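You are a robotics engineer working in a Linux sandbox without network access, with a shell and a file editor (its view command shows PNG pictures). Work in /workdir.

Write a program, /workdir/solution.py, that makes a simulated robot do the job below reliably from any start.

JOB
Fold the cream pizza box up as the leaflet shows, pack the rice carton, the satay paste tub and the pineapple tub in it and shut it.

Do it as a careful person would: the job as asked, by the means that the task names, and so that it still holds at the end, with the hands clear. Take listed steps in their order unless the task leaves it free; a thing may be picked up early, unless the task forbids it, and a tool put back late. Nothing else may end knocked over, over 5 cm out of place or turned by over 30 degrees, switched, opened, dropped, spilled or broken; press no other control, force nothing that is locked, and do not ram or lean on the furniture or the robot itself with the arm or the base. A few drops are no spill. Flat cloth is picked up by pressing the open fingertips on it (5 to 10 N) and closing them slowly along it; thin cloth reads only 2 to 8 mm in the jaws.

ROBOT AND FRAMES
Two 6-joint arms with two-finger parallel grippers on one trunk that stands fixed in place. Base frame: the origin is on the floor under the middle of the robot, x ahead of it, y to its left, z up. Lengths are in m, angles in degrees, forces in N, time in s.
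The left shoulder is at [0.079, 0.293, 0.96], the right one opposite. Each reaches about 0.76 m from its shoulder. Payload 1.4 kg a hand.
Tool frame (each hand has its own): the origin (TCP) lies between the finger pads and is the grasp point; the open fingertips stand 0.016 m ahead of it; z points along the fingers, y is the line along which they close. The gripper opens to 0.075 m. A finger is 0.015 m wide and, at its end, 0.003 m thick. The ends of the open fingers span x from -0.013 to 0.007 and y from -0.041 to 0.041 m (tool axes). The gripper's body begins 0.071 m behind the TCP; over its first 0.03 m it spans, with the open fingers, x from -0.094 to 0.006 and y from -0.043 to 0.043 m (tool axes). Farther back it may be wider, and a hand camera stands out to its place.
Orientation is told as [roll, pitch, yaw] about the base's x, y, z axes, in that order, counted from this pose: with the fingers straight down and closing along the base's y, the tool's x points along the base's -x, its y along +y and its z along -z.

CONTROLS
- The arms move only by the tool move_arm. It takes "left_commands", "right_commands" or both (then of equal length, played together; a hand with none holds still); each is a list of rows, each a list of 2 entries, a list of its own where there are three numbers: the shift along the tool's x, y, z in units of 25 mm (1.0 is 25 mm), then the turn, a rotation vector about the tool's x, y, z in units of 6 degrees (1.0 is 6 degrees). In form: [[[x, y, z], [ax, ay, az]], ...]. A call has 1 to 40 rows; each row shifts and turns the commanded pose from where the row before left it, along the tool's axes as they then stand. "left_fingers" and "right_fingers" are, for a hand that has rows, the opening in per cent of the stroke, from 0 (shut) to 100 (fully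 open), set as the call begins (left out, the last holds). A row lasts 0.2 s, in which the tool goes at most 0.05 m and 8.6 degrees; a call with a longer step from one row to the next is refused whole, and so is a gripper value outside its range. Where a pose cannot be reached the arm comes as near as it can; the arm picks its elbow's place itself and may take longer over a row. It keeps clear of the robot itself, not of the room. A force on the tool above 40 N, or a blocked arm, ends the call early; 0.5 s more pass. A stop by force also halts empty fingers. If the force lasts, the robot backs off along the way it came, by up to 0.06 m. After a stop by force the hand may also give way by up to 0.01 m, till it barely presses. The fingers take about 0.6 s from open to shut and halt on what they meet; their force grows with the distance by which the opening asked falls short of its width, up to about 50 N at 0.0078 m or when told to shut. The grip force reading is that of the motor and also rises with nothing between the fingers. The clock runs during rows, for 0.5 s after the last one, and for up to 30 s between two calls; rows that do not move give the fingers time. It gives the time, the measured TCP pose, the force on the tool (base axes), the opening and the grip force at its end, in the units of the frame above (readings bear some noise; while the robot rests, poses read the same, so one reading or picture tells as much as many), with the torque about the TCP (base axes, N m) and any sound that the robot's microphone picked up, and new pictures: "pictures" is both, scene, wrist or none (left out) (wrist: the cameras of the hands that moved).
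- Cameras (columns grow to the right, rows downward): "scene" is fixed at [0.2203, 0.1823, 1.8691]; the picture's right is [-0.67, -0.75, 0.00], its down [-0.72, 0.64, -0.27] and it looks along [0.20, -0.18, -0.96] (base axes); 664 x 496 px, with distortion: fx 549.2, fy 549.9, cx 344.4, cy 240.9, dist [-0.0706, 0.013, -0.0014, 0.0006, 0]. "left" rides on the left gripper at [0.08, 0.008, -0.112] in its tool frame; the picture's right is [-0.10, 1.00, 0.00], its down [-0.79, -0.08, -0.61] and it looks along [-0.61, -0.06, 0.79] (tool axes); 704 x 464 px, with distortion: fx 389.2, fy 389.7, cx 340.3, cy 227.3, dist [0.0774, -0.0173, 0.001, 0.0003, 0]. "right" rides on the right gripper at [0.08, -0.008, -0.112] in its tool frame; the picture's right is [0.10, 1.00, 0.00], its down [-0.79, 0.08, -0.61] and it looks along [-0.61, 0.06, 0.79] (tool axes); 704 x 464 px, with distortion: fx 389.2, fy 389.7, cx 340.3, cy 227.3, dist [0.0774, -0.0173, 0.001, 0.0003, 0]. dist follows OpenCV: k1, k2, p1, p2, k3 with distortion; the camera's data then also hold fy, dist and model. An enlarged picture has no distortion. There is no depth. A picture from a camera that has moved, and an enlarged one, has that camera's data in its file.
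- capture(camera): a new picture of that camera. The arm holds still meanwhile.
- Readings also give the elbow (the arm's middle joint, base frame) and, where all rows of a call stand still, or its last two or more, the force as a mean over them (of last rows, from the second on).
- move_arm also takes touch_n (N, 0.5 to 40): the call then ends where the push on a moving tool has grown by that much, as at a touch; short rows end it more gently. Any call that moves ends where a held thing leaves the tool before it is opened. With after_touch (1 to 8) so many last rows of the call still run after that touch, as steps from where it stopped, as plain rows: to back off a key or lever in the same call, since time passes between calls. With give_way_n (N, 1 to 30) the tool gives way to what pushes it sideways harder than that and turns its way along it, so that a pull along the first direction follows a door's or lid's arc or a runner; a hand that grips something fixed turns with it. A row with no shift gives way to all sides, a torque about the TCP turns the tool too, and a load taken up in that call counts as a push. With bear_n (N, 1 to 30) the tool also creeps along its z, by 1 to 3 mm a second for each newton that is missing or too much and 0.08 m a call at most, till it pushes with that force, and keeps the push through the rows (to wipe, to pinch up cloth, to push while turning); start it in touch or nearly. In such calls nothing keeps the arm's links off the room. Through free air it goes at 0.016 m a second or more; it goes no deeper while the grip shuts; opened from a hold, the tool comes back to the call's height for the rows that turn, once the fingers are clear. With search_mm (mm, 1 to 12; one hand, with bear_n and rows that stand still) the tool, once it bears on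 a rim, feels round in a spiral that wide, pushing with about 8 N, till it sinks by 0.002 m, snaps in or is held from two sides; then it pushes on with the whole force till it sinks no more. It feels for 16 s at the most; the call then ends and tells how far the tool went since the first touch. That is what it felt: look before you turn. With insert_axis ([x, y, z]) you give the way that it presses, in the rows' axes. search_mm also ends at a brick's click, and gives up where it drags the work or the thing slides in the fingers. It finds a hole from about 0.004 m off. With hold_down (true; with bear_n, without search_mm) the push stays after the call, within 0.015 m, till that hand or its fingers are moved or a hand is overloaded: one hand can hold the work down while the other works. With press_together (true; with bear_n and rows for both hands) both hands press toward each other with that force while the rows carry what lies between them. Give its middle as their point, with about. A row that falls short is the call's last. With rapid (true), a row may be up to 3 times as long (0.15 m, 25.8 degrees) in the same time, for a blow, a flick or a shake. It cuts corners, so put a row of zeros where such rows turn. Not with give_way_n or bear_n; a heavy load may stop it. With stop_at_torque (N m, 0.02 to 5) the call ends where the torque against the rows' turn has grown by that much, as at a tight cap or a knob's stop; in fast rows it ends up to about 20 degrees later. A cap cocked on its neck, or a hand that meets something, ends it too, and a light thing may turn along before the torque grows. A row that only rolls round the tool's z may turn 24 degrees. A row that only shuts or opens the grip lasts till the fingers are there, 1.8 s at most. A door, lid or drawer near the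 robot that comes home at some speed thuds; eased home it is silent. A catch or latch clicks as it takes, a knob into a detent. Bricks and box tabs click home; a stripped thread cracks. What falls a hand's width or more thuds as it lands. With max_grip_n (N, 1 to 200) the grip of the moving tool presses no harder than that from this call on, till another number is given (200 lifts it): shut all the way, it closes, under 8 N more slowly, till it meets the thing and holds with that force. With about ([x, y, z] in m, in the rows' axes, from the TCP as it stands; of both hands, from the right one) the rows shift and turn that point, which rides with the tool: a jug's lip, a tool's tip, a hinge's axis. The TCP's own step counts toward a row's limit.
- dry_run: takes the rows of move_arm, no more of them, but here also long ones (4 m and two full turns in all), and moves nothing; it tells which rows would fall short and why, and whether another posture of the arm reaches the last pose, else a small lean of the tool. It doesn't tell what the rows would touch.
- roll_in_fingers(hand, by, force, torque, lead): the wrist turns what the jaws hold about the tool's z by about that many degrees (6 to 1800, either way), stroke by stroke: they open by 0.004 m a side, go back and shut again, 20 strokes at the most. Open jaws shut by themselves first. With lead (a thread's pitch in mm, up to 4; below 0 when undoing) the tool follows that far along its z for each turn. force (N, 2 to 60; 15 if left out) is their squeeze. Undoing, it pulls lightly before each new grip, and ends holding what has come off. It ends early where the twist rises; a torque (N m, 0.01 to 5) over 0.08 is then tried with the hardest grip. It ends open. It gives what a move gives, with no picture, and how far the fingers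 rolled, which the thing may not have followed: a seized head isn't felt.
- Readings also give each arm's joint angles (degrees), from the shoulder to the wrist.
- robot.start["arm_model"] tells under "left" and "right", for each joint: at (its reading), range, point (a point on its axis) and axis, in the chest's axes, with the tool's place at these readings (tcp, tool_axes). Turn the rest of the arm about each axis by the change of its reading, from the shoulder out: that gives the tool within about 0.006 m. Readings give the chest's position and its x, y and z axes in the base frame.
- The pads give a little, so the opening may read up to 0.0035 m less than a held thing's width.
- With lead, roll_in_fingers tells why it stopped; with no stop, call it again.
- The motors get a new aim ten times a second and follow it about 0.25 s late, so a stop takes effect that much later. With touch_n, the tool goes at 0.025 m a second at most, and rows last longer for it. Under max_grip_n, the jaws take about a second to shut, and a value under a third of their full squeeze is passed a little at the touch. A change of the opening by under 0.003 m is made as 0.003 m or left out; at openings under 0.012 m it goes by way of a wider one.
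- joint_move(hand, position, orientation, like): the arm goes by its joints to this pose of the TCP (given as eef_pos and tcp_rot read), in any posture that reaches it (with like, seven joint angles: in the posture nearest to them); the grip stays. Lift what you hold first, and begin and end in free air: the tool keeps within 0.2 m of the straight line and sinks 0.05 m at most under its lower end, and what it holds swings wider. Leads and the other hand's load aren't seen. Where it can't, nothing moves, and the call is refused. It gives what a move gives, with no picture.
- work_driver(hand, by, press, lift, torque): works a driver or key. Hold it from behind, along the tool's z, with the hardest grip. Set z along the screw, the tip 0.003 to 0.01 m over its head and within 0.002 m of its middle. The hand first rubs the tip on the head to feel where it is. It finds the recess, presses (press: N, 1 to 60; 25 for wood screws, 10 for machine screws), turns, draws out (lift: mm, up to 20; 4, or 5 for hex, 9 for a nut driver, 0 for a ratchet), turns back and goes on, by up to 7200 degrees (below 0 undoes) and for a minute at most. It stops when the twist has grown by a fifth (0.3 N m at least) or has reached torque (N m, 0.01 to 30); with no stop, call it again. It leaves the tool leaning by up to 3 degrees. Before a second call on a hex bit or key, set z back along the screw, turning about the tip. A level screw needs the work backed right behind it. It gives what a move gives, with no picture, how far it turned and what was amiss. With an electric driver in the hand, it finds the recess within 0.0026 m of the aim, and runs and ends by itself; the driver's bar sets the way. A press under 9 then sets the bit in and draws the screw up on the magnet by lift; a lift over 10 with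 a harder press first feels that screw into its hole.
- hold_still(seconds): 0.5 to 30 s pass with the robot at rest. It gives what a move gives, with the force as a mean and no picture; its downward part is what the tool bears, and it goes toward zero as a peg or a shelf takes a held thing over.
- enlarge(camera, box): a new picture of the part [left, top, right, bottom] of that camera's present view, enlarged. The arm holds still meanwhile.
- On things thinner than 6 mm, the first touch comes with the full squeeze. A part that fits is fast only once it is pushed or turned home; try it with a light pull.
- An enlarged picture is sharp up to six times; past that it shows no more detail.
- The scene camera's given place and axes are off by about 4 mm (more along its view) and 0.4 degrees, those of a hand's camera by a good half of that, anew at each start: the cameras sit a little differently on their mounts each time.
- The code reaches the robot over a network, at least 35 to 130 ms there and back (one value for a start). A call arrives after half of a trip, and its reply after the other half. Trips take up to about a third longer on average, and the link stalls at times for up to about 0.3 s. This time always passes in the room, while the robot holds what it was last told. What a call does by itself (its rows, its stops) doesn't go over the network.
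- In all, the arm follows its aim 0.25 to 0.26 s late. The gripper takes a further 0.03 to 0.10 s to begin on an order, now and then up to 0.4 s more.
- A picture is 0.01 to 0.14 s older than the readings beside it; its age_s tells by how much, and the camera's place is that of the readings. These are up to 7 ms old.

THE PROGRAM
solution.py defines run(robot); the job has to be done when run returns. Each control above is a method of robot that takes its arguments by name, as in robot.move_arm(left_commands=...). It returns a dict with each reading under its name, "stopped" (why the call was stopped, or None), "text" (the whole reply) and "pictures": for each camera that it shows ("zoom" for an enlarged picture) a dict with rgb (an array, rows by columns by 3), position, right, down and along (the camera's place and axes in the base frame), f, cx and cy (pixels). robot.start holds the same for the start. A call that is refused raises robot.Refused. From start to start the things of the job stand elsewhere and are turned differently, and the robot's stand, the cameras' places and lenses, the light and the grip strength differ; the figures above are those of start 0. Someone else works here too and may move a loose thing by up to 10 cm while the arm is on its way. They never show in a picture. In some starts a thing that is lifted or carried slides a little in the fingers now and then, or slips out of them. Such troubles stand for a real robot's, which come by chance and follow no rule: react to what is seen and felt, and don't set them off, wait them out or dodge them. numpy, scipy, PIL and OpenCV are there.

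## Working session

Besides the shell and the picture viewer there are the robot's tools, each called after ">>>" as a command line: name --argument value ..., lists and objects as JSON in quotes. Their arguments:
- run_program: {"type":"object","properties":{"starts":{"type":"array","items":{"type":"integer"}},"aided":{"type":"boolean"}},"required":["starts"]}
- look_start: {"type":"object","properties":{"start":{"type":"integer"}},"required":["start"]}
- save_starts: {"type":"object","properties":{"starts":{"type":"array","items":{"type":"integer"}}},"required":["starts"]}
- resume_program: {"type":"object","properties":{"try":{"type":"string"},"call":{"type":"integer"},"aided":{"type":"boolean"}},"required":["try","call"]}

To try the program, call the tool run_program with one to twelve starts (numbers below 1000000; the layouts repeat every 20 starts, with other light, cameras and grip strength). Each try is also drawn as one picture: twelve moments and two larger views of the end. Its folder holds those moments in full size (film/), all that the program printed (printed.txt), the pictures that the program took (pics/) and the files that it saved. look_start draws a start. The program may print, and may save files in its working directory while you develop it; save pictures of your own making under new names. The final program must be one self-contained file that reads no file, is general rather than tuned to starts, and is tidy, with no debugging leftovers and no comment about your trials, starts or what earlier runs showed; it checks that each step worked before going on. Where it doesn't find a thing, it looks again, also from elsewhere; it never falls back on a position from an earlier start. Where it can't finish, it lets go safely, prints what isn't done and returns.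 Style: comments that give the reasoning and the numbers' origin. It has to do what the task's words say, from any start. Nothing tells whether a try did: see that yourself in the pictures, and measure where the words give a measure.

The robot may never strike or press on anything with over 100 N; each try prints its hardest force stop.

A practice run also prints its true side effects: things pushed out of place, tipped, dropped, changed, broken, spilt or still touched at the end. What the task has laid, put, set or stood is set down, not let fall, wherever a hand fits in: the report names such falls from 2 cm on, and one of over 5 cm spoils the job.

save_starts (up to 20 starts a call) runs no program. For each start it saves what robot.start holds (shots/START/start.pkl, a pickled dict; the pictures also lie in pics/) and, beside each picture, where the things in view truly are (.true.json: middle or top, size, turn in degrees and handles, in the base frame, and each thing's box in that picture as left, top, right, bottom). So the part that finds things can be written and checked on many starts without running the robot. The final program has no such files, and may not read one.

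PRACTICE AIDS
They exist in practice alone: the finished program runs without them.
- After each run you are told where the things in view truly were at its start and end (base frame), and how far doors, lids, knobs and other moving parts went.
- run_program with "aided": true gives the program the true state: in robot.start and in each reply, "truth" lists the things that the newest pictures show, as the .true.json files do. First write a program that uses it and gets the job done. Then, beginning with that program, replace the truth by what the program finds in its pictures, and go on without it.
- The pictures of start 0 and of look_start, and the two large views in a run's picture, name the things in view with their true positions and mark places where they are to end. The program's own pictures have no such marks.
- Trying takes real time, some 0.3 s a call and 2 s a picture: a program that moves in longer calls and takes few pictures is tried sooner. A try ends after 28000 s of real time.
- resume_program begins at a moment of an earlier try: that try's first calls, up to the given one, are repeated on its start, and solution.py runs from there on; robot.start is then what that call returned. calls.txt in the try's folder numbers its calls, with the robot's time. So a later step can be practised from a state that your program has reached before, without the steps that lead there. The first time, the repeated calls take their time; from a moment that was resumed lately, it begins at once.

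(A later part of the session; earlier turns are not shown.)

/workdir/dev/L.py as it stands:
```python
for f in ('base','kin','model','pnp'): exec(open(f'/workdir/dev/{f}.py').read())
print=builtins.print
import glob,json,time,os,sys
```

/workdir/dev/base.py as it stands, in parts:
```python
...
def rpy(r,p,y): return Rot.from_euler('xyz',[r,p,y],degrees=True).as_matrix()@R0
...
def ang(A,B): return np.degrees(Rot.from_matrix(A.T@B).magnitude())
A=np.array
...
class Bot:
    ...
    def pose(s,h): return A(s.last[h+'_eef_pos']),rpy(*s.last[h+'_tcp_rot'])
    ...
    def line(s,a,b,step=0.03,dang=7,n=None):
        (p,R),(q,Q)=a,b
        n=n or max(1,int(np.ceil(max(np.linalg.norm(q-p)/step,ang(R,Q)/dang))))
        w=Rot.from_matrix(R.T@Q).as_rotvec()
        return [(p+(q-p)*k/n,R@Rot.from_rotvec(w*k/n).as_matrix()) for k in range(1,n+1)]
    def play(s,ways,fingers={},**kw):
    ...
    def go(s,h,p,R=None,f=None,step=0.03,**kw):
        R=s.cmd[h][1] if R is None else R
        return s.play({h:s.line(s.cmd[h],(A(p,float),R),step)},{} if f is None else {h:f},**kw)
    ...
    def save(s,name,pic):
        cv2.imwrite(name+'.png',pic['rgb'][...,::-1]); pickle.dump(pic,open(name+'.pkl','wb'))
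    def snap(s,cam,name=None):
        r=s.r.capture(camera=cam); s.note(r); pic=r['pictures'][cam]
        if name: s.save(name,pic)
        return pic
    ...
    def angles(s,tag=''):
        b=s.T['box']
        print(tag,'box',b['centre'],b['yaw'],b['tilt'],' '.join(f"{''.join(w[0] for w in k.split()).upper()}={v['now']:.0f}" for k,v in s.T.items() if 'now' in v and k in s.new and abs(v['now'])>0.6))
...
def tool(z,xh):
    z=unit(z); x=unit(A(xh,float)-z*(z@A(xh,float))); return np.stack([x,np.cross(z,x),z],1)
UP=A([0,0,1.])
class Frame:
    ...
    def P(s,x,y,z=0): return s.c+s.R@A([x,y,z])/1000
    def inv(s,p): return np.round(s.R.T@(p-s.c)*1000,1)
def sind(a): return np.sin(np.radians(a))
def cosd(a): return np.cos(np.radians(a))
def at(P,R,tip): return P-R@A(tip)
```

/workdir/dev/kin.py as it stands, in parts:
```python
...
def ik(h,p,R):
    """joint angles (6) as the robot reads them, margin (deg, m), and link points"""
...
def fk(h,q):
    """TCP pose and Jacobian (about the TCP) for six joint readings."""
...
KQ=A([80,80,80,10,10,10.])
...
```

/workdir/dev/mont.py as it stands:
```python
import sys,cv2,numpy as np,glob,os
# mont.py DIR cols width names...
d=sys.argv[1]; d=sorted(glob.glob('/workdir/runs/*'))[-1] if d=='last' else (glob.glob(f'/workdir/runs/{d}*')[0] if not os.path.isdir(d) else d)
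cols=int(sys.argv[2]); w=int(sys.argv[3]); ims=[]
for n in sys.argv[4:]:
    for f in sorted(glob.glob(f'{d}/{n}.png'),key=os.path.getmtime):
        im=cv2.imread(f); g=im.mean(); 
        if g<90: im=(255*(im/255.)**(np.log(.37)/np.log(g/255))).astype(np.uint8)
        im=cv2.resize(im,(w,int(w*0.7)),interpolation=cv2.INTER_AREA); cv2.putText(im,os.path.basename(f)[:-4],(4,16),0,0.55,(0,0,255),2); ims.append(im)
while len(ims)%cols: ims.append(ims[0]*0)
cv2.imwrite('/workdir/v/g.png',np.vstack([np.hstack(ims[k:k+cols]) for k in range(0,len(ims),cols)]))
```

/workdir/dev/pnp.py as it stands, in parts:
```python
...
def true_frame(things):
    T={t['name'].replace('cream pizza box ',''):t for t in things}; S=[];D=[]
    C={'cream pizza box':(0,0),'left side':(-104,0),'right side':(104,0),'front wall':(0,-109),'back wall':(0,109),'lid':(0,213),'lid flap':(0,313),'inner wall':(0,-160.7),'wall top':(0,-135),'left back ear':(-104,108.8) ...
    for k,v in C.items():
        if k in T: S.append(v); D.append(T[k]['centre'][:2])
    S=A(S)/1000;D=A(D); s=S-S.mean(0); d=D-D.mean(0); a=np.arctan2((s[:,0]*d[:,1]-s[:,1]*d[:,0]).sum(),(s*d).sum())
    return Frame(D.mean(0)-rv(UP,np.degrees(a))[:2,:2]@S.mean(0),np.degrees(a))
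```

```bash
cd /workdir; cat > /tmp/a.py <<'E'
exec(open('/workdir/dev/L.py').read())
CAM={'left':A([.08,.008,-.112]),'right':A([.08,-.008,-.112])}
for st in (14,10):
    rec=pickle.load(open(f'runs/013_start{st}/rec.pkl','rb'))
    print(type(rec),len(rec),[type(x).__name__ for x in rec])
    rec=rec[0] if isinstance(rec[0],list) else rec
    for h in ('left','right'):
        D=[r for r in rec if r[0]==h and r[5] is not None and r[5][1]>60 and r[5][3]<0.3]
        def resid(x,mode):
            out=[]
            for (_,q,p,R,cam,fit,cmd) in D:
                p0,R0_,J=fk(h,q); dq=x[:6].copy()
                if mode>=1:  # gravity-ish terms
                    _,_,_,(S,E,J4,W)=ik(h,p,R)
                    G=J.T@np.r_[0,0,-10,np.cross(R@A([-.044,0,-.1]),[0,0,-10])]
                    dq+=x[12:18]*G
                    if mode>=2: dq+=x[18:24]*np.tanh(G/0.05)
                w=J@np.radians(dq)
                c=cam[0]+w[:3]+np.cross(w[3:],cam[0]-p)+R@x[6:9]/1000
                rot=w[3:]+R@np.radians(x[9:12])
                out.append(np.r_[(fit[0][0]-c)*1000,np.degrees(Rot.from_matrix(fit[0][1]@cam[1].T).as_rotvec()-rot)*4])
            return A(out)
        for mode in (0,1,2):
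            r=least_squares(lambda x:np.r_[resid(x,mode).ravel(),x[:6]/3,x[6:9]/3,x[9:12]/.4,x[12:]/3],np.zeros(24),loss='soft_l1',f_scale=1.)
            E=resid(r.x,mode)
            print(st,h,len(D),mode,'dq',r.x[:6].round(2),'mount',r.x[6:12].round(2),'g',r.x[12:18].round(2),'s',r.x[18:].round(2),'rms',(E.std(0)/[1,1,1,4,4,4]).round(2))
E
python3 /tmp/a.py 2>&1 | cut -c1-330
```

```text
<class 'tuple'> 3 ['list', 'ndarray', 'float64']
14 left 22 0 dq [-0.31  0.21 -0.16  0.65  0.52  1.81] mount [ 4.35 -2.24 -2.16  0.   -0.08  0.04] g [0. 0. 0. 0. 0. 0.] s [0. 0. 0. 0. 0. 0.] rms [0.89 1.14 1.12 0.23 0.27 0.22]
14 left 22 1 dq [-0.29 -0.62 -0.09  0.74  0.5   1.82] mount [ 4.34 -2.08 -1.1  -0.08 -0.03  0.04] g [ 0.    0.17 -0.07  1.33  0.51 -0.23] s [0. 0. 0. 0. 0. 0.] rms [0.91 1.12 0.98 0.18 0.17 0.22]
14 left 22 2 dq [-0.29 -0.33  0.02  0.81  0.5   1.79] mount [ 4.33 -2.16 -0.84 -0.08 -0.06  0.04] g [-0.    0.18 -0.14  0.83  0.31 -0.12] s [ 0.   -0.33  0.02  0.17  0.04 -3.58] rms [0.91 1.08 0.94 0.17 0.16 0.2 ]
14 right 22 0 dq [ 0.36  0.6  -0.32 -0.07  1.17 -0.7 ] mount [ 0.01 -0.27 -0.89  0.03 -0.25 -0.  ] g [0. 0. 0. 0. 0. 0.] s [0. 0. 0. 0. 0. 0.] rms [1.04 0.92 0.76 0.18 0.2  0.23]
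14 right 22 1 dq [ 0.37  0.08 -0.09  0.06  1.18 -0.71] mount [-0.02 -0.29  0.18  0.04 -0.29 -0.  ] g [ 0.    0.1  -0.14  0.77  0.63  0.01] s [0. 0. 0. 0. 0. 0.] rms [0.99 0.89 0.71 0.14 0.21 0.23]
14 right 22 2 dq [ 0.37  0.03 -0.03  0.04  1.17 -0.71] mount [-0.02 -0.3   0.16  0.04 -0.29 -0.  ] g [ 0.    0.11 -0.15  0.67  0.8   0.01] s [-0.    0.03 -0.03  0.04 -0.03  0.14] rms [0.98 0.89 0.71 0.14 0.21 0.23]
<class 'tuple'> 3 ['list', 'ndarray', 'float64']
10 left 22 0 dq [ 1.41 -0.97  1.99 -3.03  1.42 -0.18] mount [-2.56  0.29 -1.73  0.16 -0.04 -0.01] g [0. 0. 0. 0. 0. 0.] s [0. 0. 0. 0. 0. 0.] rms [1.29 2.21 1.86 0.38 0.33 0.26]
10 left 22 1 dq [ 1.49 -3.29  4.1  -2.52  1.44 -0.1 ] mount [-2.76  0.17  1.06  0.19 -0.03 -0.  ] g [ 0.    0.54 -0.99  1.68 -0.09 -0.06] s [0. 0. 0. 0. 0. 0.] rms [1.   2.56 0.9  0.33 0.28 0.26]
10 left 22 2 dq [ 1.5  -1.73  2.12 -2.47  1.45 -0.1 ] mount [-2.81  0.11  1.36  0.21 -0.03 -0.  ] g [-0.    0.57 -1.05  0.99 -0.2  -0.05] s [-0.   -1.73  2.12  0.21  0.03 -1.11] rms [0.92 2.58 0.9  0.33 0.27 0.26]
10 right 22 0 dq [ 0.1  -0.72  1.66 -1.32  0.79  4.09] mount [-1.48  0.95 -0.82 -0.21 -0.38  0.  ] g [0. 0. 0. 0. 0. 0.] s [0. 0. 0. 0. 0. 0.] rms [0.89 1.52 1.03 0.22 0.26 0.22]
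10 right 22 1 dq [ 0.09 -1.92  1.25 -1.15  0.76  4.07] mount [-1.57  0.86  0.4  -0.24 -0.39  0.01] g [-0.    0.24  0.15  0.34  0.52 -0.06] s [0. 0. 0. 0. 0. 0.] rms [0.82 1.57 0.8  0.24 0.22 0.22]
10 right 22 2 dq [ 0.08 -0.98  0.6  -1.14  0.77  4.07] mount [-1.6   0.88  0.45 -0.25 -0.4   0.01] g [ 0.    0.25  0.17  0.53  0.16 -0.04] s [ 0.   -0.98  0.6  -0.07  0.07 -0.85] rms [0.84 1.56 0.79 0.24 0.22 0.22]
```

```bash
cd /workdir
cat > dev/arm.py <<'E'
CAL={14:{'left':([-0.29,-0.62,-0.09,0.74,0.5,1.82],[0,.17,-.07,1.33,.51,-.23],[4.34,-2.08,-1.1,-.08,-.03,.04]),
         'right':([0.37,0.08,-0.09,0.06,1.18,-0.71],[0,.1,-.14,.77,.63,0],[-0.02,-0.29,0.18,.04,-.29,0])},
     10:{'left':([1.49,-3.29,4.1,-2.52,1.44,-0.1],[0,.54,-.99,1.68,-.09,-.06],[-2.76,.17,1.06,.19,-.03,0]),
         'right':([.09,-1.92,1.25,-1.15,.76,4.07],[0,.24,.15,.34,.52,-.06],[-1.57,.86,.4,-.24,-.39,0])}}
class CBot(Bot):
    """Bot in true coordinates."""
    def __init__(s,robot,cal):
        super().__init__(robot); s.cal={h:[A(x,float) for x in v] for h,v in cal.items()}
        s.trim={h:np.zeros(6) for h in cal}; s.want={h:s.true(h) for h in cal}
    def dq(s,h,q):
        p,R,J=fk(h,q); G=J.T@np.r_[0,0,-10,np.cross(R@A([-.044,0,-.1]),[0,0,-10])]
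        return s.cal[h][0]+s.cal[h][1]*G
    def q(s,h): return ik(h,*s.pose(h))[0]
    def true(s,h):
        q=s.q(h); return fk(h,q+s.dq(h,q))[:2]
    def aim(s,h,p,R,f=(0,0,0),tip=(0,0,0)):
        q,m,reach,_=ik(h,p,R)
        if m<0 or reach<0: print('!! unreachable',h,q.round(0),round(reach,3))
        J=fk(h,q)[2]; f=A(f,float)
        return fk(h,q-s.dq(h,q)+s.trim[h]+np.degrees(J.T@np.r_[f,np.cross(R@A(tip,float),f)]/KQ))[:2]
    def move(s,h,way,f=None,step=0.03,hold=0,**kw):
        """way: list of (p,R[,force,tip])"""
        if isinstance(way,tuple): way=[way]
        cmds=[]; a=s.cmd[h]
        for w in way:
            c=s.aim(h,*w); cmds+=s.line(a,c,step); a=c
        s.want[h]=way[-1][:2]
        return s.play({h:cmds+[cmds[-1]]*hold},{} if f is None else {h:f},**kw)
    def settle(s,h,n=2,tol=0.0007,**kw):
        for k in range(n):
            p,R=s.want[h]; t,T=s.true(h)
            if np.linalg.norm(p-t)<tol and ang(R,T)<0.5: break
            s.trim[h]+=0.8*(ik(h,p,R)[0]-ik(h,t,T)[0]); s.move(h,(p,R),**kw)
    def tips(s,h,F,tag=''):
        p,R=s.true(h); g=s.last[h+'_finger_gap']
        print(tag,h[0],'t',s.last['t'],'tip-',F.inv(p+R@A([0,-g/2,.016])),'tip+',F.inv(p+R@A([0,g/2,.016])),'z',(F.R.T@R[:,2]).round(2),'F',(F.R.T@A(s.last[h+'_ft_force'])).round(1),'gap',g,'grip',s.last[h+'_grip_force'])
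E
cat > dev/e7.py <<'E'
def run(robot):
    b=CBot(robot,CAL[14]); F=true_frame(robot.start['truth']['things'] if isinstance(robot.start['truth'],dict) else robot.start['truth']); h='left'
    b.go('right',[0.22,-0.5,1.0],rpy(0,0,0))
    Y=20; XI=57; sg=1   # far side (+x); tool y = +box x ; inner finger = tip-
    def Rt(phi): return tool(F.ex*sind(phi)-UP*cosd(phi),F.ey)
    def W(phi,z,N,gap=.075,x=XI):
        tip=[0,-gap/2,.016]; R=Rt(phi); return at(F.P(x,Y,z),R,tip),R,-UP*N,tip
    def pic(n): b.save(n,b.last['pictures'][h]); b.angles(n)
    b.move(h,W(-3,80,0),100); b.move(h,W(-3,12,0)); b.settle(h,3); b.tips(h,F,'above')
    b.move(h,[W(-3,3,0),W(-3,3,4)],step=.003); b.tips(h,F,'touch')
    b.move(h,W(-3.5,3,12),step=.005,pictures='wrist'); b.tips(h,F,'press'); pic('r0')
    b.move(h,W(-3.5,3,12,.069),0,hold=7,max_grip_n=8,pictures='wrist'); b.tips(h,F,'pinch'); pic('r1')
    for k,(a0,a1) in enumerate([(0,8),(8,16),(16,24),(24,34),(34,44)]):
        b.move(h,[W(a,3,12,b.last[h+'_finger_gap']) for a in np.arange(a0,a1+1,2.)],pictures='wrist'); b.tips(h,F,str(a1)); pic(f'r{2+k}')
    b.play({h:[b.cmd[h]]*4},{h:100},pictures='wrist'); pic('r7')
    b.move(h,W(30,90,0),pictures='wrist'); pic('r8')
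    for k in range(2):
        robot.hold_still(seconds=8); b.snap(h); b.angles()
E
cat dev/base.py dev/kin.py dev/model.py dev/pnp.py dev/arm.py dev/e7.py > solution.py; python3 -c "
exec(open('/workdir/dev/L.py').read())
F=Frame((.385,.036),-4)
for phi in (-3,20,44):
    R=tool(F.ex*sind(phi)-UP*cosd(phi),F.ey); p=at(F.P(57,20,3),R,[0,-.0375,.016]); print(R[:,1].round(2),ik('left',p,R)[:3])
"
```

```text
[ 1.   -0.07 -0.05] (array([ 34.6241,  73.4299,  39.0139,  70.1384,  88.4723, -59.4104]), np.float64(17.861626858882232), np.float64(0.012478218746948544))
[ 0.94 -0.07  0.34] (array([ 39.3697,  49.6513,  85.8457,  27.9725, 101.4188, -56.2944]), np.float64(60.027529612292014), np.float64(0.09875461041861539))
[ 0.72 -0.05  0.69] (array([ 45.406 ,  42.123 , 112.4764, -10.5155, 117.351 , -57.6124]), np.float64(60.38763429202514), np.float64(0.17986525773570416))
```

>>> run_program --starts '[14]' --aided true

```text
start 14: the program ran to its end; ended at 48 s after 20 calls; force stops 0; side effects: none; picture: runs/014_start14/film.png
truly, at the start (base frame, m): cream pizza box middle [0.385, 0.036, 0.742], turned -4.0 degrees; rice carton middle [0.541, -0.269, 0.764], turned -99.0 degrees; cream pizza box inside top [0.385, 0.038, 0.743], turned -4.0 degrees; satay paste tub middle [0.37, -0.243, 0.765], turned -99.0 degrees; pineapple tub middle [0.454, -0.256, 0.765], turned -99.0 degrees; cream pizza box left side middle [0.281, 0.043, 0.742], turned to -0.0 degrees (shut 90.0, open 0.0); cream pizza box left back ear middle [0.288, 0.151, 0.742], turned to -0.0 degrees (shut 90.0, open 0.0); rice kit board middle [0.454, -0.256, 0.744], turned -99.0 degrees; cream pizza box back wall middle [0.392, 0.145, 0.742], turned to -0.0 degrees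 (shut 90.0, open 0.0); cream pizza box inner wall middle [0.374, -0.124, 0.742], turned to 0.0 degrees (shut 90.0, open 0.0); cream pizza box wall top middle [0.376, -0.099, 0.742], turned to 0.0 degrees (shut 90.0, open 0.0); cream pizza box left front ear middle [0.274, -0.069, 0.742], turned to -0.0 degrees (shut 90.0, open 0.0); cream pizza box front wall middle [0.377, -0.073, 0.742], turned to -0.0 degrees (shut 90.0, open 0.0); cream pizza box right side middle [0.489, 0.029, 0.742], turned to -0.0 degrees (shut 90.0, open 0.0); cream pizza box left lid wing middle [0.305, 0.258, 0.741], turned to 0.0 degrees (shut 90.0, open 0.0); cream pizza box right back ear middle [0.496, 0.137, 0.742], turned to -0.0 degrees (shut 90.0, open 0.0)
truly, at the end (base frame, m): cream pizza box middle [0.347, 0.044, 0.742], turned -6.0 degrees; rice carton middle [0.541, -0.269, 0.764], turned -99.0 degrees; cream pizza box inside top [0.347, 0.046, 0.743], turned -6.0 degrees; satay paste tub middle [0.37, -0.243, 0.765], turned -99.0 degrees; pineapple tub middle [0.454, -0.256, 0.765], turned -99.0 degrees; cream pizza box right side middle [0.451, 0.034, 0.742], turned to 0.3 degrees (shut 90.0, open 0.0); cream pizza box right front ear middle [0.439, -0.078, 0.742], turned to 0.2 degrees (shut 90.0, open 0.0); cream pizza box back wall middle [0.358, 0.153, 0.742], turned to -0.0 degrees (shut 90.0, open 0.0); cream pizza box front wall middle [0.336, -0.064, 0.742], turned to 0.1 degrees (shut 90.0, open 0.0); cream pizza box wall top middle [0.333, -0.09, 0.742], turned to 0.1 degrees (shut 90.0, open 0.0); cream pizza box right lid wing middle [0.463, 0.25, 0.742], turned to 0.1 degrees (shut 90.0, open 0.0); cream pizza box inner wall middle [0.33, -0.115, 0.742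], turned to 0.0 degrees (shut 90.0, open 0.0); cream pizza box left side middle [0.243, 0.055, 0.742], turned to 0.0 degrees (shut 90.0, open 0.0); pizza box leaflet middle [0.722, -0.009, 0.873], turned -93.0 degrees; cream pizza box lid middle [0.369, 0.257, 0.741], turned to 0.0 degrees (shut 90.0, open 0.0); cream pizza box left back ear middle [0.255, 0.163, 0.742], turned to 0.3 degrees (shut 90.0, open 0.0)
truly, parts that move: cream pizza box left side turns from 90 (shut) to 0 (open) degrees: -0 at the start, -0 to -0 on the way, 0 at the end; cream pizza box left back ear turns from 90 (shut) to 0 (open) degrees: -0 at the start, -0 to 0.3 on the way, 0.3 at the end; cream pizza box back wall turns from 90 (shut) to 0 (open) degrees: -0 at the start, -0 to 0.1 on the way, -0 at the end; cream pizza box inner wall turns from 90 (shut) to 0 (open) degrees: 0 at the start, 0 to 0 on the way, 0 at the end; cream pizza box wall top turns from 90 (shut) to 0 (open) degrees: 0 at the start, 0 to 0.1 on the way, 0.1 at the end; cream pizza box left front ear turns from 90 (shut) to 0 (open) degrees: -0 at the start, -0 to 0.3 on the way, 0.3 at the end; cream pizza box front wall turns from 90 (shut) to 0 (open) degrees: -0 at the start, -0 to 0.5 on the way, 0.1 at the end; cream pizza box right side turns from 90 (shut) to 0 (open) degrees: -0 at the start, -0 to 2.9 on the way, 0.3 at the end
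```

```bash
cd /workdir; d=$(ls -d runs/* | tail -1); cat $d/log.txt | cut -c1-220; python3 dev/mont.py last 3 620 'r*'
```

```text
above l t 9.8 tip- [57.5 20.2 12.4] tip+ [132.4  20.2   8.4] z [-0.05  0.   -1.  ] F [-0.9  1.6  0.4] gap 0.075 grip 0.1
touch l t 12.2 tip- [59.4 18.9  3.6] tip+ [134.2  18.9   0.4] z [-0.04 -0.   -1.  ] F [ 0.4 -0.7  4. ] gap 0.0749 grip 0.0
press l t 14.1 tip- [59.1 18.   2.8] tip+ [133.7  18.1  -1.1] z [-0.05  0.   -1.  ] F [-2.5  0.8 10.4] gap 0.0747 grip 0.0
r0 box [0.385, 0.036, 0.742] -4.0 0 
pinch l t 16.8 tip- [78.4 15.   1.5] tip+ [122.9  14.8   0.2] z [-0.03 -0.01 -1.  ] F [-3.   2.3 10.6] gap 0.0445 grip 6.2
r1 box [0.383, 0.035, 0.741] -4.0 0 RS=3
8 l t 19.0 tip- [78.4 14.9  2.7] tip+ [109.3  14.8   8.4] z [ 0.18 -0.02 -0.98] F [ 1.4 -0.7  3.5] gap 0.0315 grip 0.1
r2 box [0.385, 0.035, 0.742] -4.0 0 
16 l t 20.7 tip- [80.4 15.4  2.9] tip+ [80.5 15.4  2.9] z [ 0.29 -0.02 -0.96] F [ 3.  -0.8  6.2] gap 0.0001 grip 0.0
r3 box [0.388, 0.035, 0.741] -4.0 0 
24 l t 22.3 tip- [69.9 15.1  2. ] tip+ [69.9 15.1  2. ] z [ 0.42 -0.02 -0.91] F [4.1 0.2 9.4] gap 0.0 grip 0.0
r4 box [0.38, 0.035, 0.741] -4.0 0 
34 l t 24.2 tip- [65.1 14.9  1.9] tip+ [65.1 14.9  1.9] z [ 0.56 -0.03 -0.83] F [ 3.1 -0.8  8.5] gap 0.0 grip 0.0
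r5 box [0.375, 0.036, 0.741] -4.0 0 
44 l t 26.1 tip- [61.1 14.8  1.2] tip+ [61.1 14.8  1.2] z [ 0.68 -0.02 -0.73] F [ 3.1 -0.4  8. ] gap 0.0 grip 0.1
r6 box [0.372, 0.036, 0.741] -4.0 0 
r7 box [0.372, 0.036, 0.741] -4.0 0 
r8 box [0.347, 0.044, 0.742] -6.0 0 
 box [0.347, 0.044, 0.742] -6.0 0 
 box [0.347, 0.044, 0.742] -6.0 0 
```

View /workdir/v/g.png

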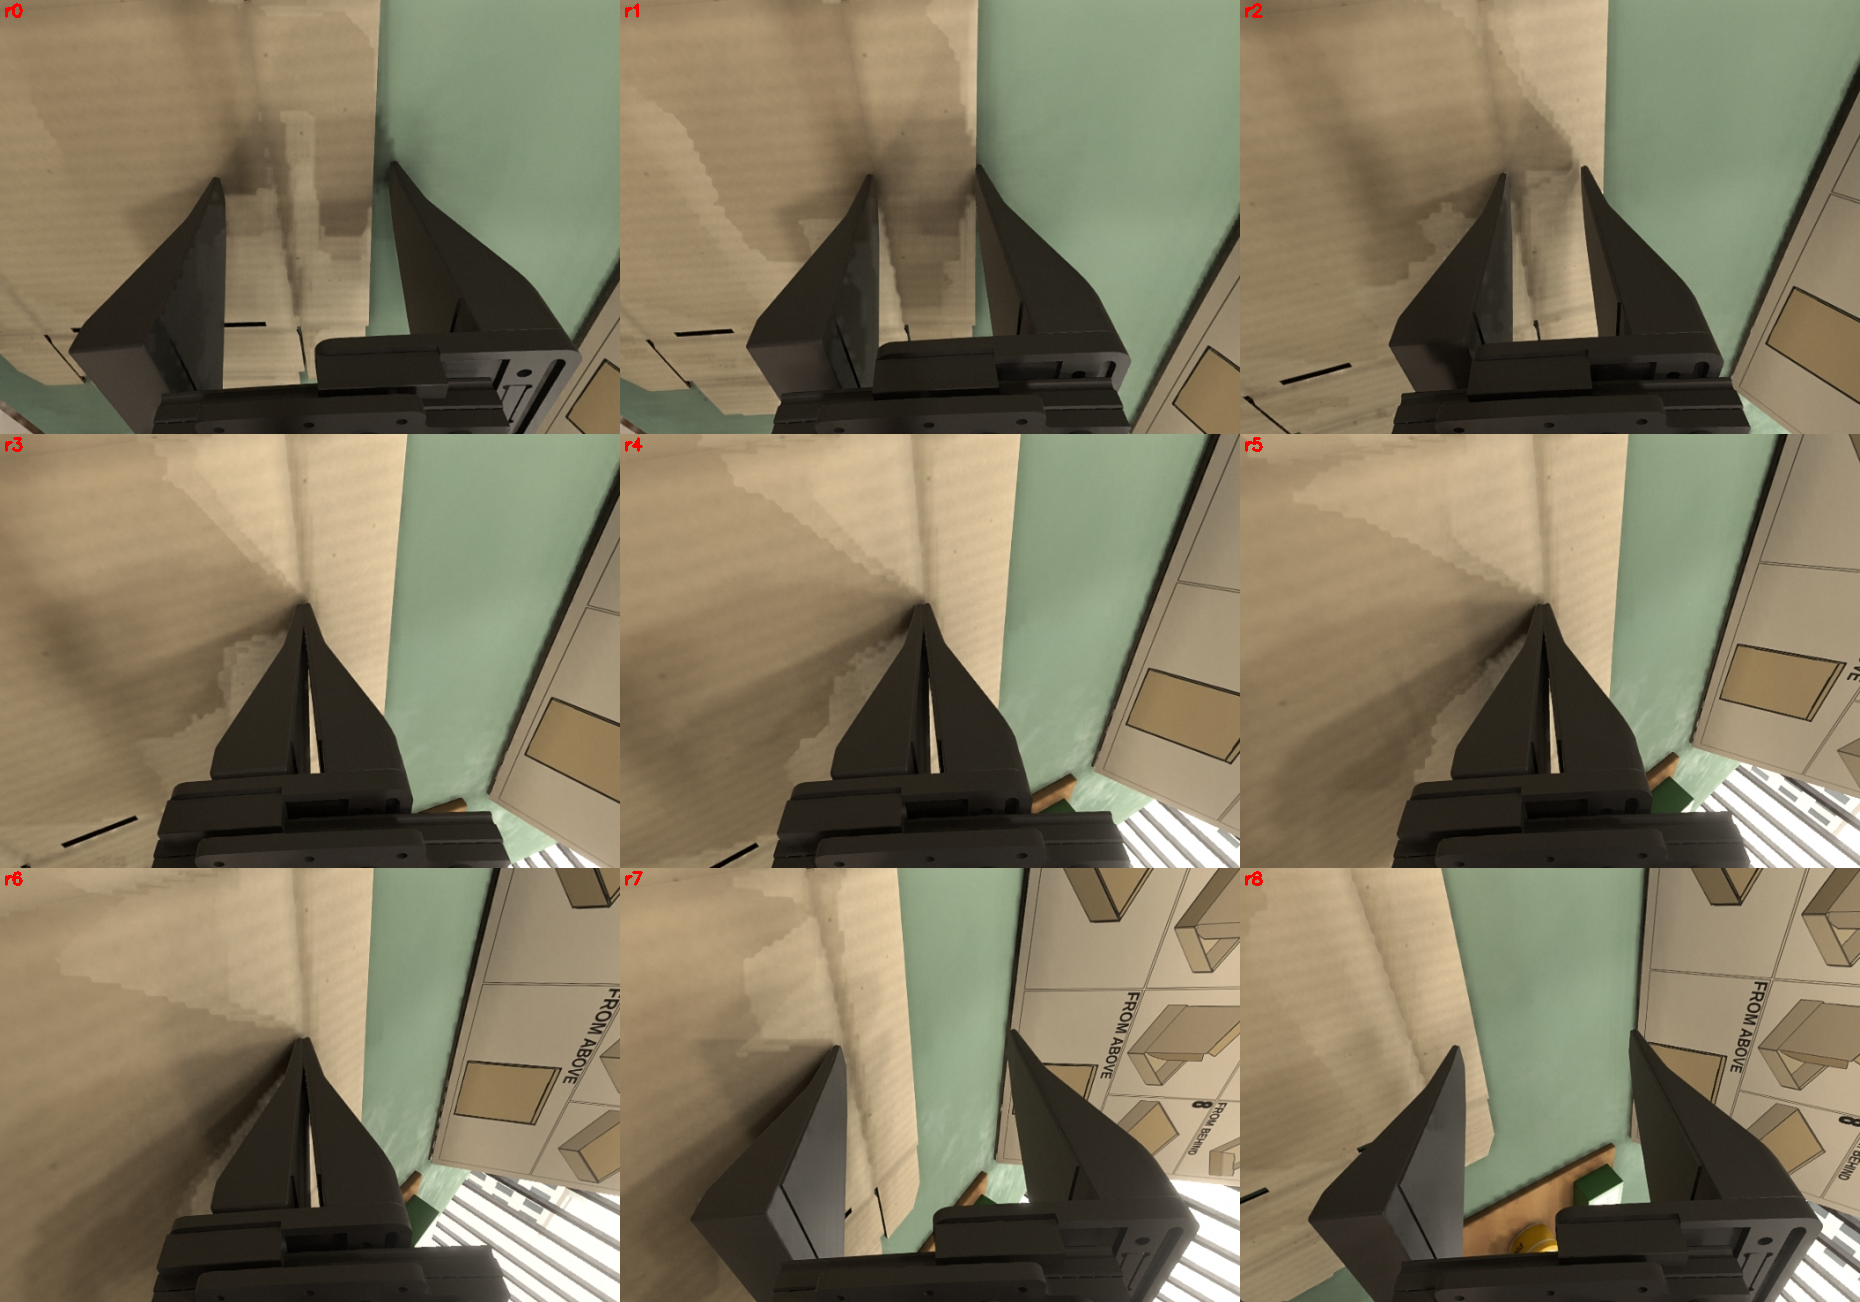

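```bash
cd /workdir; cat > dev/e8.py <<'E'
def things(r): return r['truth']['things'] if isinstance(r['truth'],dict) else r['truth']
def run(robot):
    b=CBot(robot,CAL[14]); F=true_frame(things(robot.start)); h='left'
    def Rt(t): return tool(-F.ey*sind(t)-UP*cosd(t),-F.ex)
    tip=[0,.0375,.015]
    def W(t,y,z,fy=0,fz=0): R=Rt(t); return at(F.P(0,y,z),R,tip),R,F.ey*fy+UP*fz,tip
    def pic(n): b.save(n,b.last['pictures'][h]); b.snap('scene','s'+n); b.angles(n)
    b.move(h,W(8,336,120),100)
    RR=tool(F.ey*.6-UP,-F.ey); t0=[0,0,.016]
    def H(z,N): return at(F.P(0,20,z),RR,t0),RR,-UP*N,t0
    b.move('right',H(100,0),0); b.move('right',H(12,0)); b.settle('right'); b.move('right',[H(3,0),H(3,5)],step=.004); b.move('right',H(3,15),step=.01); b.tips('right',F)
    b.move(h,W(8,335,12)); b.settle(h,3); b.tips(h,F,'above')
    b.move(h,[W(8,335,1),W(8,335,1,0,-2)],step=.003); b.tips(h,F,'touch')
    b.move(h,W(8,331,1,-3,-1),step=.004,pictures='wrist'); b.tips(h,F,'push'); pic('r0')
    b.move(h,W(8,331,25,-3,.5),step=.01,pictures='wrist'); b.tips(h,F,'lift'); pic('r1')
    b.move(h,[W(t,328,25+(t-8)*.3,-3,.5) for t in range(8,56,6)],pictures='wrist'); b.tips(h,F,'tilt'); pic('r2')
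    b.move(h,W(55,290,30),step=.01,pictures='wrist'); b.tips(h,F,'under'); pic('r3')
    for k,a in enumerate((30,45,60,75,90)):
        b.move(h,W(55,86.5+205*cosd(a)+15*sind(a),205*sind(a)),step=.015,pictures='wrist'); b.tips(h,F,str(a)); pic(f'r{4+k}')
    b.move(h,W(55,300,220),pictures='wrist'); pic('r9')
    for k in range(2):
        robot.hold_still(seconds=8); b.snap('scene'); b.angles()
E
cat dev/base.py dev/kin.py dev/model.py dev/pnp.py dev/arm.py dev/e8.py > solution.py
cat > dev/lg <<'E'
#!/bin/bash
d=$(ls -d /workdir/runs/* | tail -1); [ -n "$1" ] && d=$(ls -d /workdir/runs/$1* | head -1); cut -c1-200 $d/log.txt; tail -5 $d/printed.txt | cut -c1-300
E
chmod +x dev/lg
```

```text
(no output)
```

>>> run_program --starts '[14]' --aided true

```text
start 14: the program ran to its end; ended at 54 s after 36 calls; force stops 0; side effects: kit box is still touched; picture: runs/015_start14/film.png
truly, at the start (base frame, m): cream pizza box middle [0.385, 0.036, 0.742], turned -4.0 degrees; rice carton middle [0.541, -0.269, 0.764], turned -99.0 degrees; cream pizza box inside top [0.385, 0.038, 0.743], turned -4.0 degrees; satay paste tub middle [0.37, -0.243, 0.765], turned -99.0 degrees; pineapple tub middle [0.454, -0.256, 0.765], turned -99.0 degrees; cream pizza box left side middle [0.281, 0.043, 0.742], turned to -0.0 degrees (shut 90.0, open 0.0); cream pizza box left back ear middle [0.288, 0.151, 0.742], turned to -0.0 degrees (shut 90.0, open 0.0); rice kit board middle [0.454, -0.256, 0.744], turned -99.0 degrees; cream pizza box back wall middle [0.392, 0.145, 0.742], turned to -0.0 degrees (shut 90.0, open 0.0); cream pizza box inner wall middle [0.374, -0.124, 0.742], turned to 0.0 degrees (shut 90.0, open 0.0); cream pizza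 box wall top middle [0.376, -0.099, 0.742], turned to 0.0 degrees (shut 90.0, open 0.0); cream pizza box left front ear middle [0.274, -0.069, 0.742], turned to -0.0 degrees (shut 90.0, open 0.0); cream pizza box front wall middle [0.377, -0.073, 0.742], turned to -0.0 degrees (shut 90.0, open 0.0); cream pizza box right side middle [0.489, 0.029, 0.742], turned to -0.0 degrees (shut 90.0, open 0.0); cream pizza box left lid wing middle [0.305, 0.258, 0.741], turned to 0.0 degrees (shut 90.0, open 0.0); cream pizza box right back ear middle [0.496, 0.137, 0.742], turned to -0.0 degrees (shut 90.0, open 0.0)
truly, at the end (base frame, m): cream pizza box middle [0.385, 0.036, 0.741], turned -4.0 degrees; rice carton middle [0.541, -0.269, 0.764], turned -99.0 degrees; cream pizza box inside top [0.385, 0.038, 0.743], turned -4.0 degrees; satay paste tub middle [0.37, -0.243, 0.765], turned -99.0 degrees; pineapple tub middle [0.454, -0.256, 0.765], turned -99.0 degrees; cream pizza box back wall middle [0.392, 0.145, 0.742], turned to 0.2 degrees (shut 90.0, open 0.0); cream pizza box right side middle [0.489, 0.029, 0.742], turned to 0.1 degrees (shut 90.0, open 0.0); cream pizza box left side middle [0.281, 0.043, 0.742], turned to 0.1 degrees (shut 90.0, open 0.0); cream pizza box front wall middle [0.377, -0.073, 0.742], turned to 0.0 degrees (shut 90.0, open 0.0); cream pizza box right back ear middle [0.496, 0.137, 0.742], turned to 0.1 degrees (shut 90.0, open 0.0); cream pizza box left back ear middle [0.288, 0.151, 0.742], turned to 0.1 degrees (shut 90.0, open 0.0); cream pizza box wall top middle [0.376, -0.099, 0.742], turned to 0.0 degrees (shut 90.0, open 0.0); cream pizza box right front ear middle [0.481, -0.083, 0.742], turned to -0.0 degrees (shut 90.0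, open 0.0); cream pizza box left front ear middle [0.274, -0.069, 0.742], turned to -0.0 degrees (shut 90.0, open 0.0); cream pizza box inner wall middle [0.374, -0.124, 0.742], turned to -0.0 degrees (shut 90.0, open 0.0); cream pizza box lid middle [0.399, 0.249, 0.742], turned to -0.3 degrees (shut 90.0, open 0.0)
truly, parts that move: cream pizza box left side turns from 90 (shut) to 0 (open) degrees: -0 at the start, -0 to 0.1 on the way, 0.1 at the end; cream pizza box left back ear turns from 90 (shut) to 0 (open) degrees: -0 at the start, -0 to 0.1 on the way, 0.1 at the end; cream pizza box back wall turns from 90 (shut) to 0 (open) degrees: -0 at the start, -0 to 2.6 on the way, 0.2 at the end; cream pizza box inner wall turns from 90 (shut) to 0 (open) degrees: 0 at the start, 0 to 0 on the way, -0 at the end; cream pizza box wall top turns from 90 (shut) to 0 (open) degrees: 0 at the start, 0 to 0 on the way, 0 at the end; cream pizza box left front ear turns from 90 (shut) to 0 (open) degrees: -0 at the start, -0 to -0 on the way, -0 at the end; cream pizza box front wall turns from 90 (shut) to 0 (open) degrees: -0 at the start, -0 to -0 on the way, 0 at the end; cream pizza box right side turns from 90 (shut) to 0 (open) degrees: -0 at the start, -0 to 0.1 on the way, 0.1 at the end
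```

```bash
cd /workdir; dev/lg; python3 dev/mont.py last 4 470 'r*' sr3 sr9
```

```text
 r t 13.4 tip- [-1.7 17.9  2.3] tip+ [-1.7 17.9  2.3] z [-0.01  0.5  -0.86] F [ 0.5 -0.5 17.2] gap 0.0 grip 37.5
above l t 17.4 tip- [ -1.5 259.7  20.5] tip+ [ -1.4 334.   10. ] z [-0.   -0.14 -0.99] F [-1.7  0.2  0.1] gap 0.075 grip 0.0
touch l t 19.2 tip- [  0.9 260.1  11.2] tip+ [  1.1 334.3   0.8] z [ 0.01 -0.14 -0.99] F [ 0.  -0.3  2.6] gap 0.075 grip 0.1
push l t 20.8 tip- [ -0.2 257.   12.1] tip+ [ -0.2 331.2   1. ] z [ 0.   -0.15 -0.99] F [-2.1  4.4  1.6] gap 0.075 grip 0.6
r0 box [0.385, 0.036, 0.741] -4.0 0 
lift l t 22.2 tip- [ -0.7 256.6  34. ] tip+ [ -0.4 330.8  23. ] z [-0.   -0.15 -0.99] F [-0.7  2.9 -0.3] gap 0.075 grip 0.0
r1 box [0.385, 0.036, 0.741] -4.0 0 BW=3 L=3
tilt l t 24.8 tip- [  0.1 266.9 105.8] tip+ [ -1.7 312.3  46.2] z [ 0.   -0.8  -0.61] F [-3.  -2.   1.1] gap 0.075 grip 0.0
r2 box [0.385, 0.036, 0.741] -4.0 0 
under l t 26.2 tip- [  1.  246.7  93.7] tip+ [  1.2 290.1  32.6] z [ 0.   -0.82 -0.58] F [-0.   0.4  0. ] gap 0.075 grip 0.0
r3 box [0.385, 0.036, 0.741] -4.0 0 
30 l t 28.0 tip- [ -0.1 228.6 161.4] tip+ [  0.1 271.5  99.9] z [-0.   -0.82 -0.57] F [ 0.5  0.3 -0.1] gap 0.075 grip 0.1
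r4 box [0.385, 0.036, 0.741] -4.0 0 
45 l t 29.6 tip- [  2.  200.1 203.9] tip+ [  2.4 243.1 142.4] z [ 0.   -0.82 -0.57] F [ 1.5  1.1 -0.2] gap 0.075 grip 0.0
r5 box [0.385, 0.036, 0.741] -4.0 0 
60 l t 31.2 tip- [ -0.4 159.  236.7] tip+ [ -0.8 201.9 175.2] z [-0.   -0.82 -0.57] F [ 0.2 -0.6 -1.2] gap 0.075 grip 0.2
r6 box [0.385, 0.036, 0.741] -4.0 0 
75 l t 32.8 tip- [  0.3 111.5 257.6] tip+ [ -0.5 154.5 196.1] z [-0.   -0.82 -0.57] F [ 0.9  0.2 -0.5] gap 0.075 grip 0.1
r7 box [0.385, 0.036, 0.741] -4.0 0 
90 l t 34.5 tip- [ -0.4  58.  265.4] tip+ [ -0.6 101.2 204.1] z [-0.01 -0.82 -0.58] F [ 0.1  1.4 -0.7] gap 0.075 grip 0.0
r8 box [0.385, 0.036, 0.741] -4.0 0 
!! unreachable left [-22.  48.  52. 113.  42. -40.] 0.028
   >> left hand out of reach, approached as far as the arm can: row 4 (row 4: joint 4 at its end (1 is at the shoulder); short by 0.014 m and 0.0 degrees)
r9 box [0.385, 0.036, 0.741] -4.0 0 
 box [0.385, 0.036, 0.741] -4.0 0 
 box [0.385, 0.036, 0.741] -4.0 0 
```

View /workdir/v/g.png

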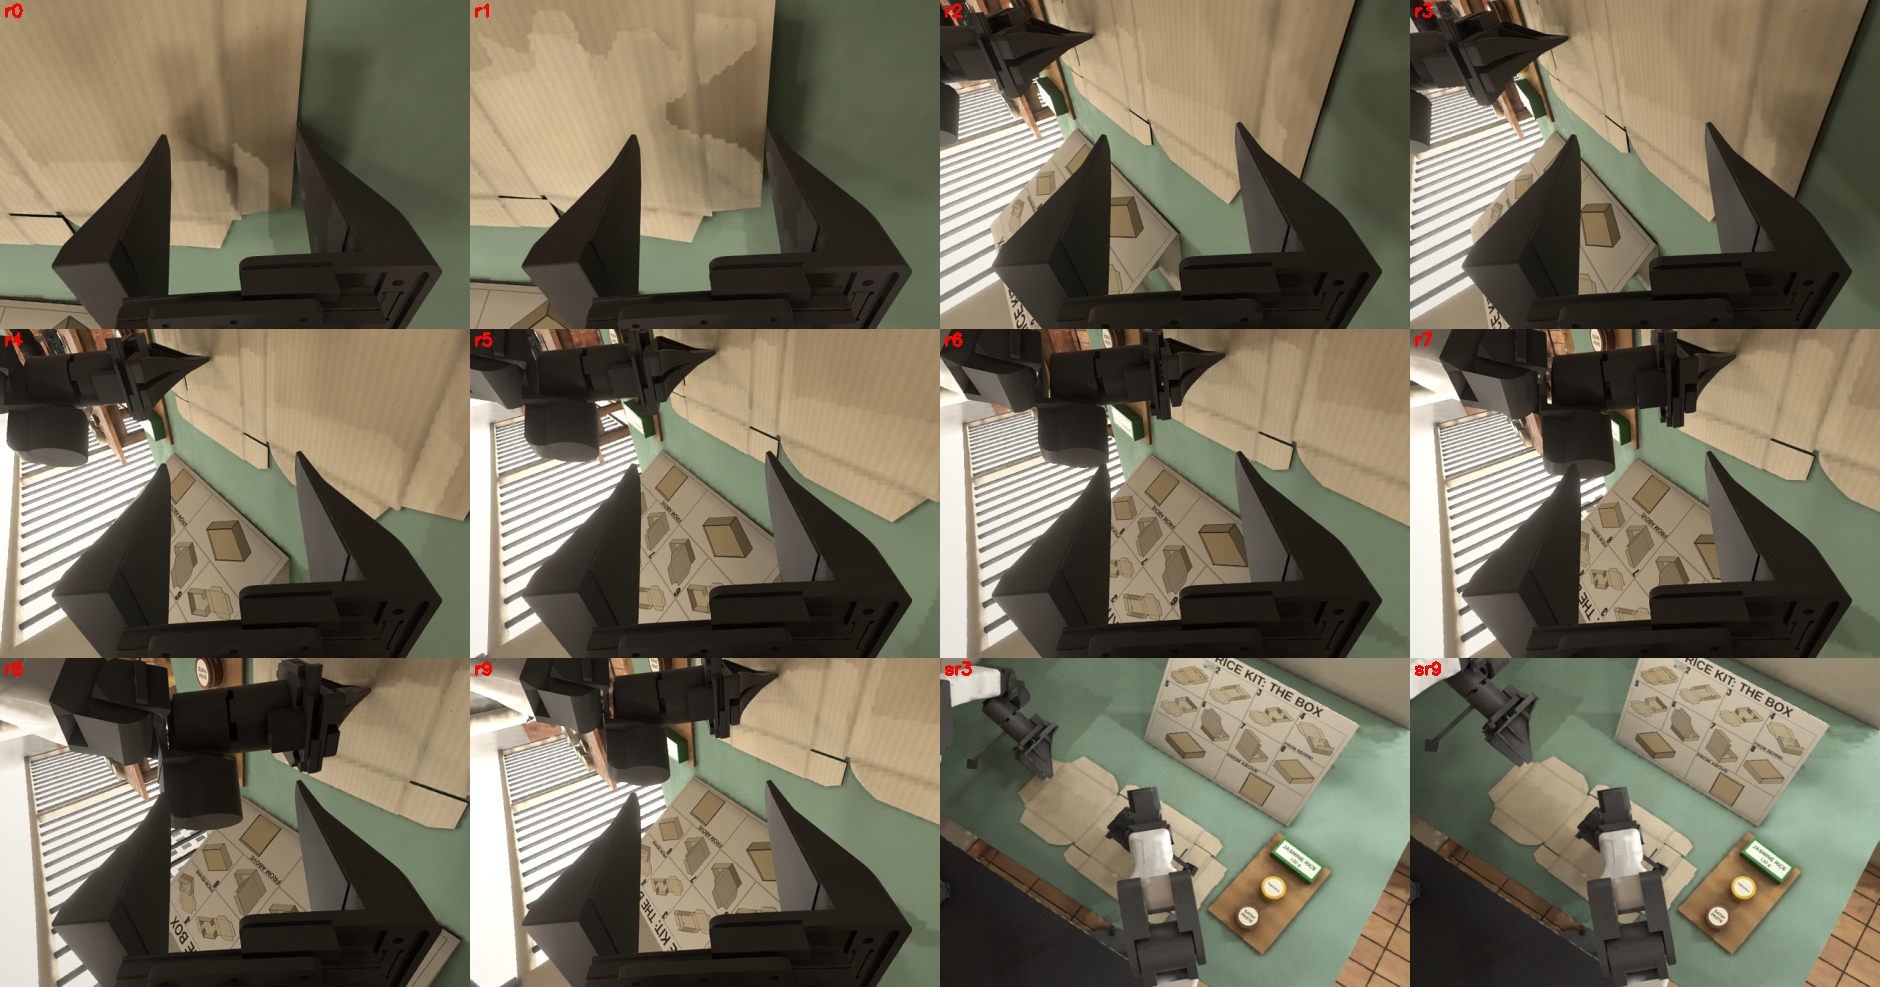

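```bash
cd /workdir; cat >> dev/arm.py <<'E'
def things(r): return r['truth']['things'] if isinstance(r['truth'],dict) else r['truth']
E
cat > dev/e8.py <<'E'
def run(robot):
    b=CBot(robot,CAL[14]); F=true_frame(things(robot.start)); h='left'
    def Rt(t): return tool(-F.ey*sind(t)-UP*cosd(t),-F.ex)
    tip=[0,.0375,.015]
    def W(t,y,z,fy=0,fz=0): R=Rt(t); return at(F.P(0,y,z),R,tip),R,F.ey*fy+UP*fz,tip
    def pic(n): b.snap('scene','s'+n); b.angles(n)
    b.move(h,W(8,336,120),100)
    RR=tool(F.ey*1.2-UP,-F.ey); t0=[0,0,.016]
    def H(z,N): return at(F.P(0,-60,z),RR,t0),RR,-UP*N,t0
    b.move('right',H(100,0),0); b.move('right',H(12,0)); b.settle('right'); b.move('right',[H(3,0),H(3,5)],step=.004); b.move('right',H(3,15),step=.01); b.tips('right',F)
    b.move(h,W(8,335,12)); b.settle(h,3); b.tips(h,F,'above')
    b.move(h,[W(8,335,1),W(8,335,1,0,-2)],step=.003); b.tips(h,F,'touch')
    b.move(h,W(8,331,1,-3,-1),step=.004); b.tips(h,F,'push')
    def arc(a,f,r=244.5): return W(8,86.5+r*cosd(a),1+r*sind(a),-f*cosd(a),-f*sind(a))
    for a0,a1 in ((0,10),(10,20),(20,30),(30,40)):
        b.move(h,[arc(a,2.5) for a in np.arange(a0+2,a1+1,2)]); b.tips(h,F,'lift'); pic(f'a{a1}')
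    b.move(h,W(8,330,150),step=.01); pic('rel')
    for k in range(2):
        robot.hold_still(seconds=4); pic('wait')
    tip[:]=[0,0,.016]
    b.move(h,[W(55,380,150),W(55,380,60)],0)
    def push(a,r=170): return W(55,86.5+r*cosd(a),r*sind(a))
    for a1 in (50,70,90,110,125):
        b.move(h,[push(a) for a in np.arange(20 if a1==50 else a1-40,a1+1,5)]); b.tips(h,F,'push'); pic(f'b{a1}')
        b.move(h,[push(a) for a in np.arange(a1,max(a1-60,10),-5)]); pic(f'rel{a1}')
    for k in range(3):
        robot.hold_still(seconds=10); pic('wait')
E
cat > dev/mk <<'E'
#!/bin/bash
cd /workdir; cat dev/base.py dev/kin.py dev/model.py dev/pnp.py dev/arm.py dev/$1.py > solution.py; python3 -m py_compile solution.py
E
chmod +x dev/mk; dev/mk e8
```

```text
(no output)
```

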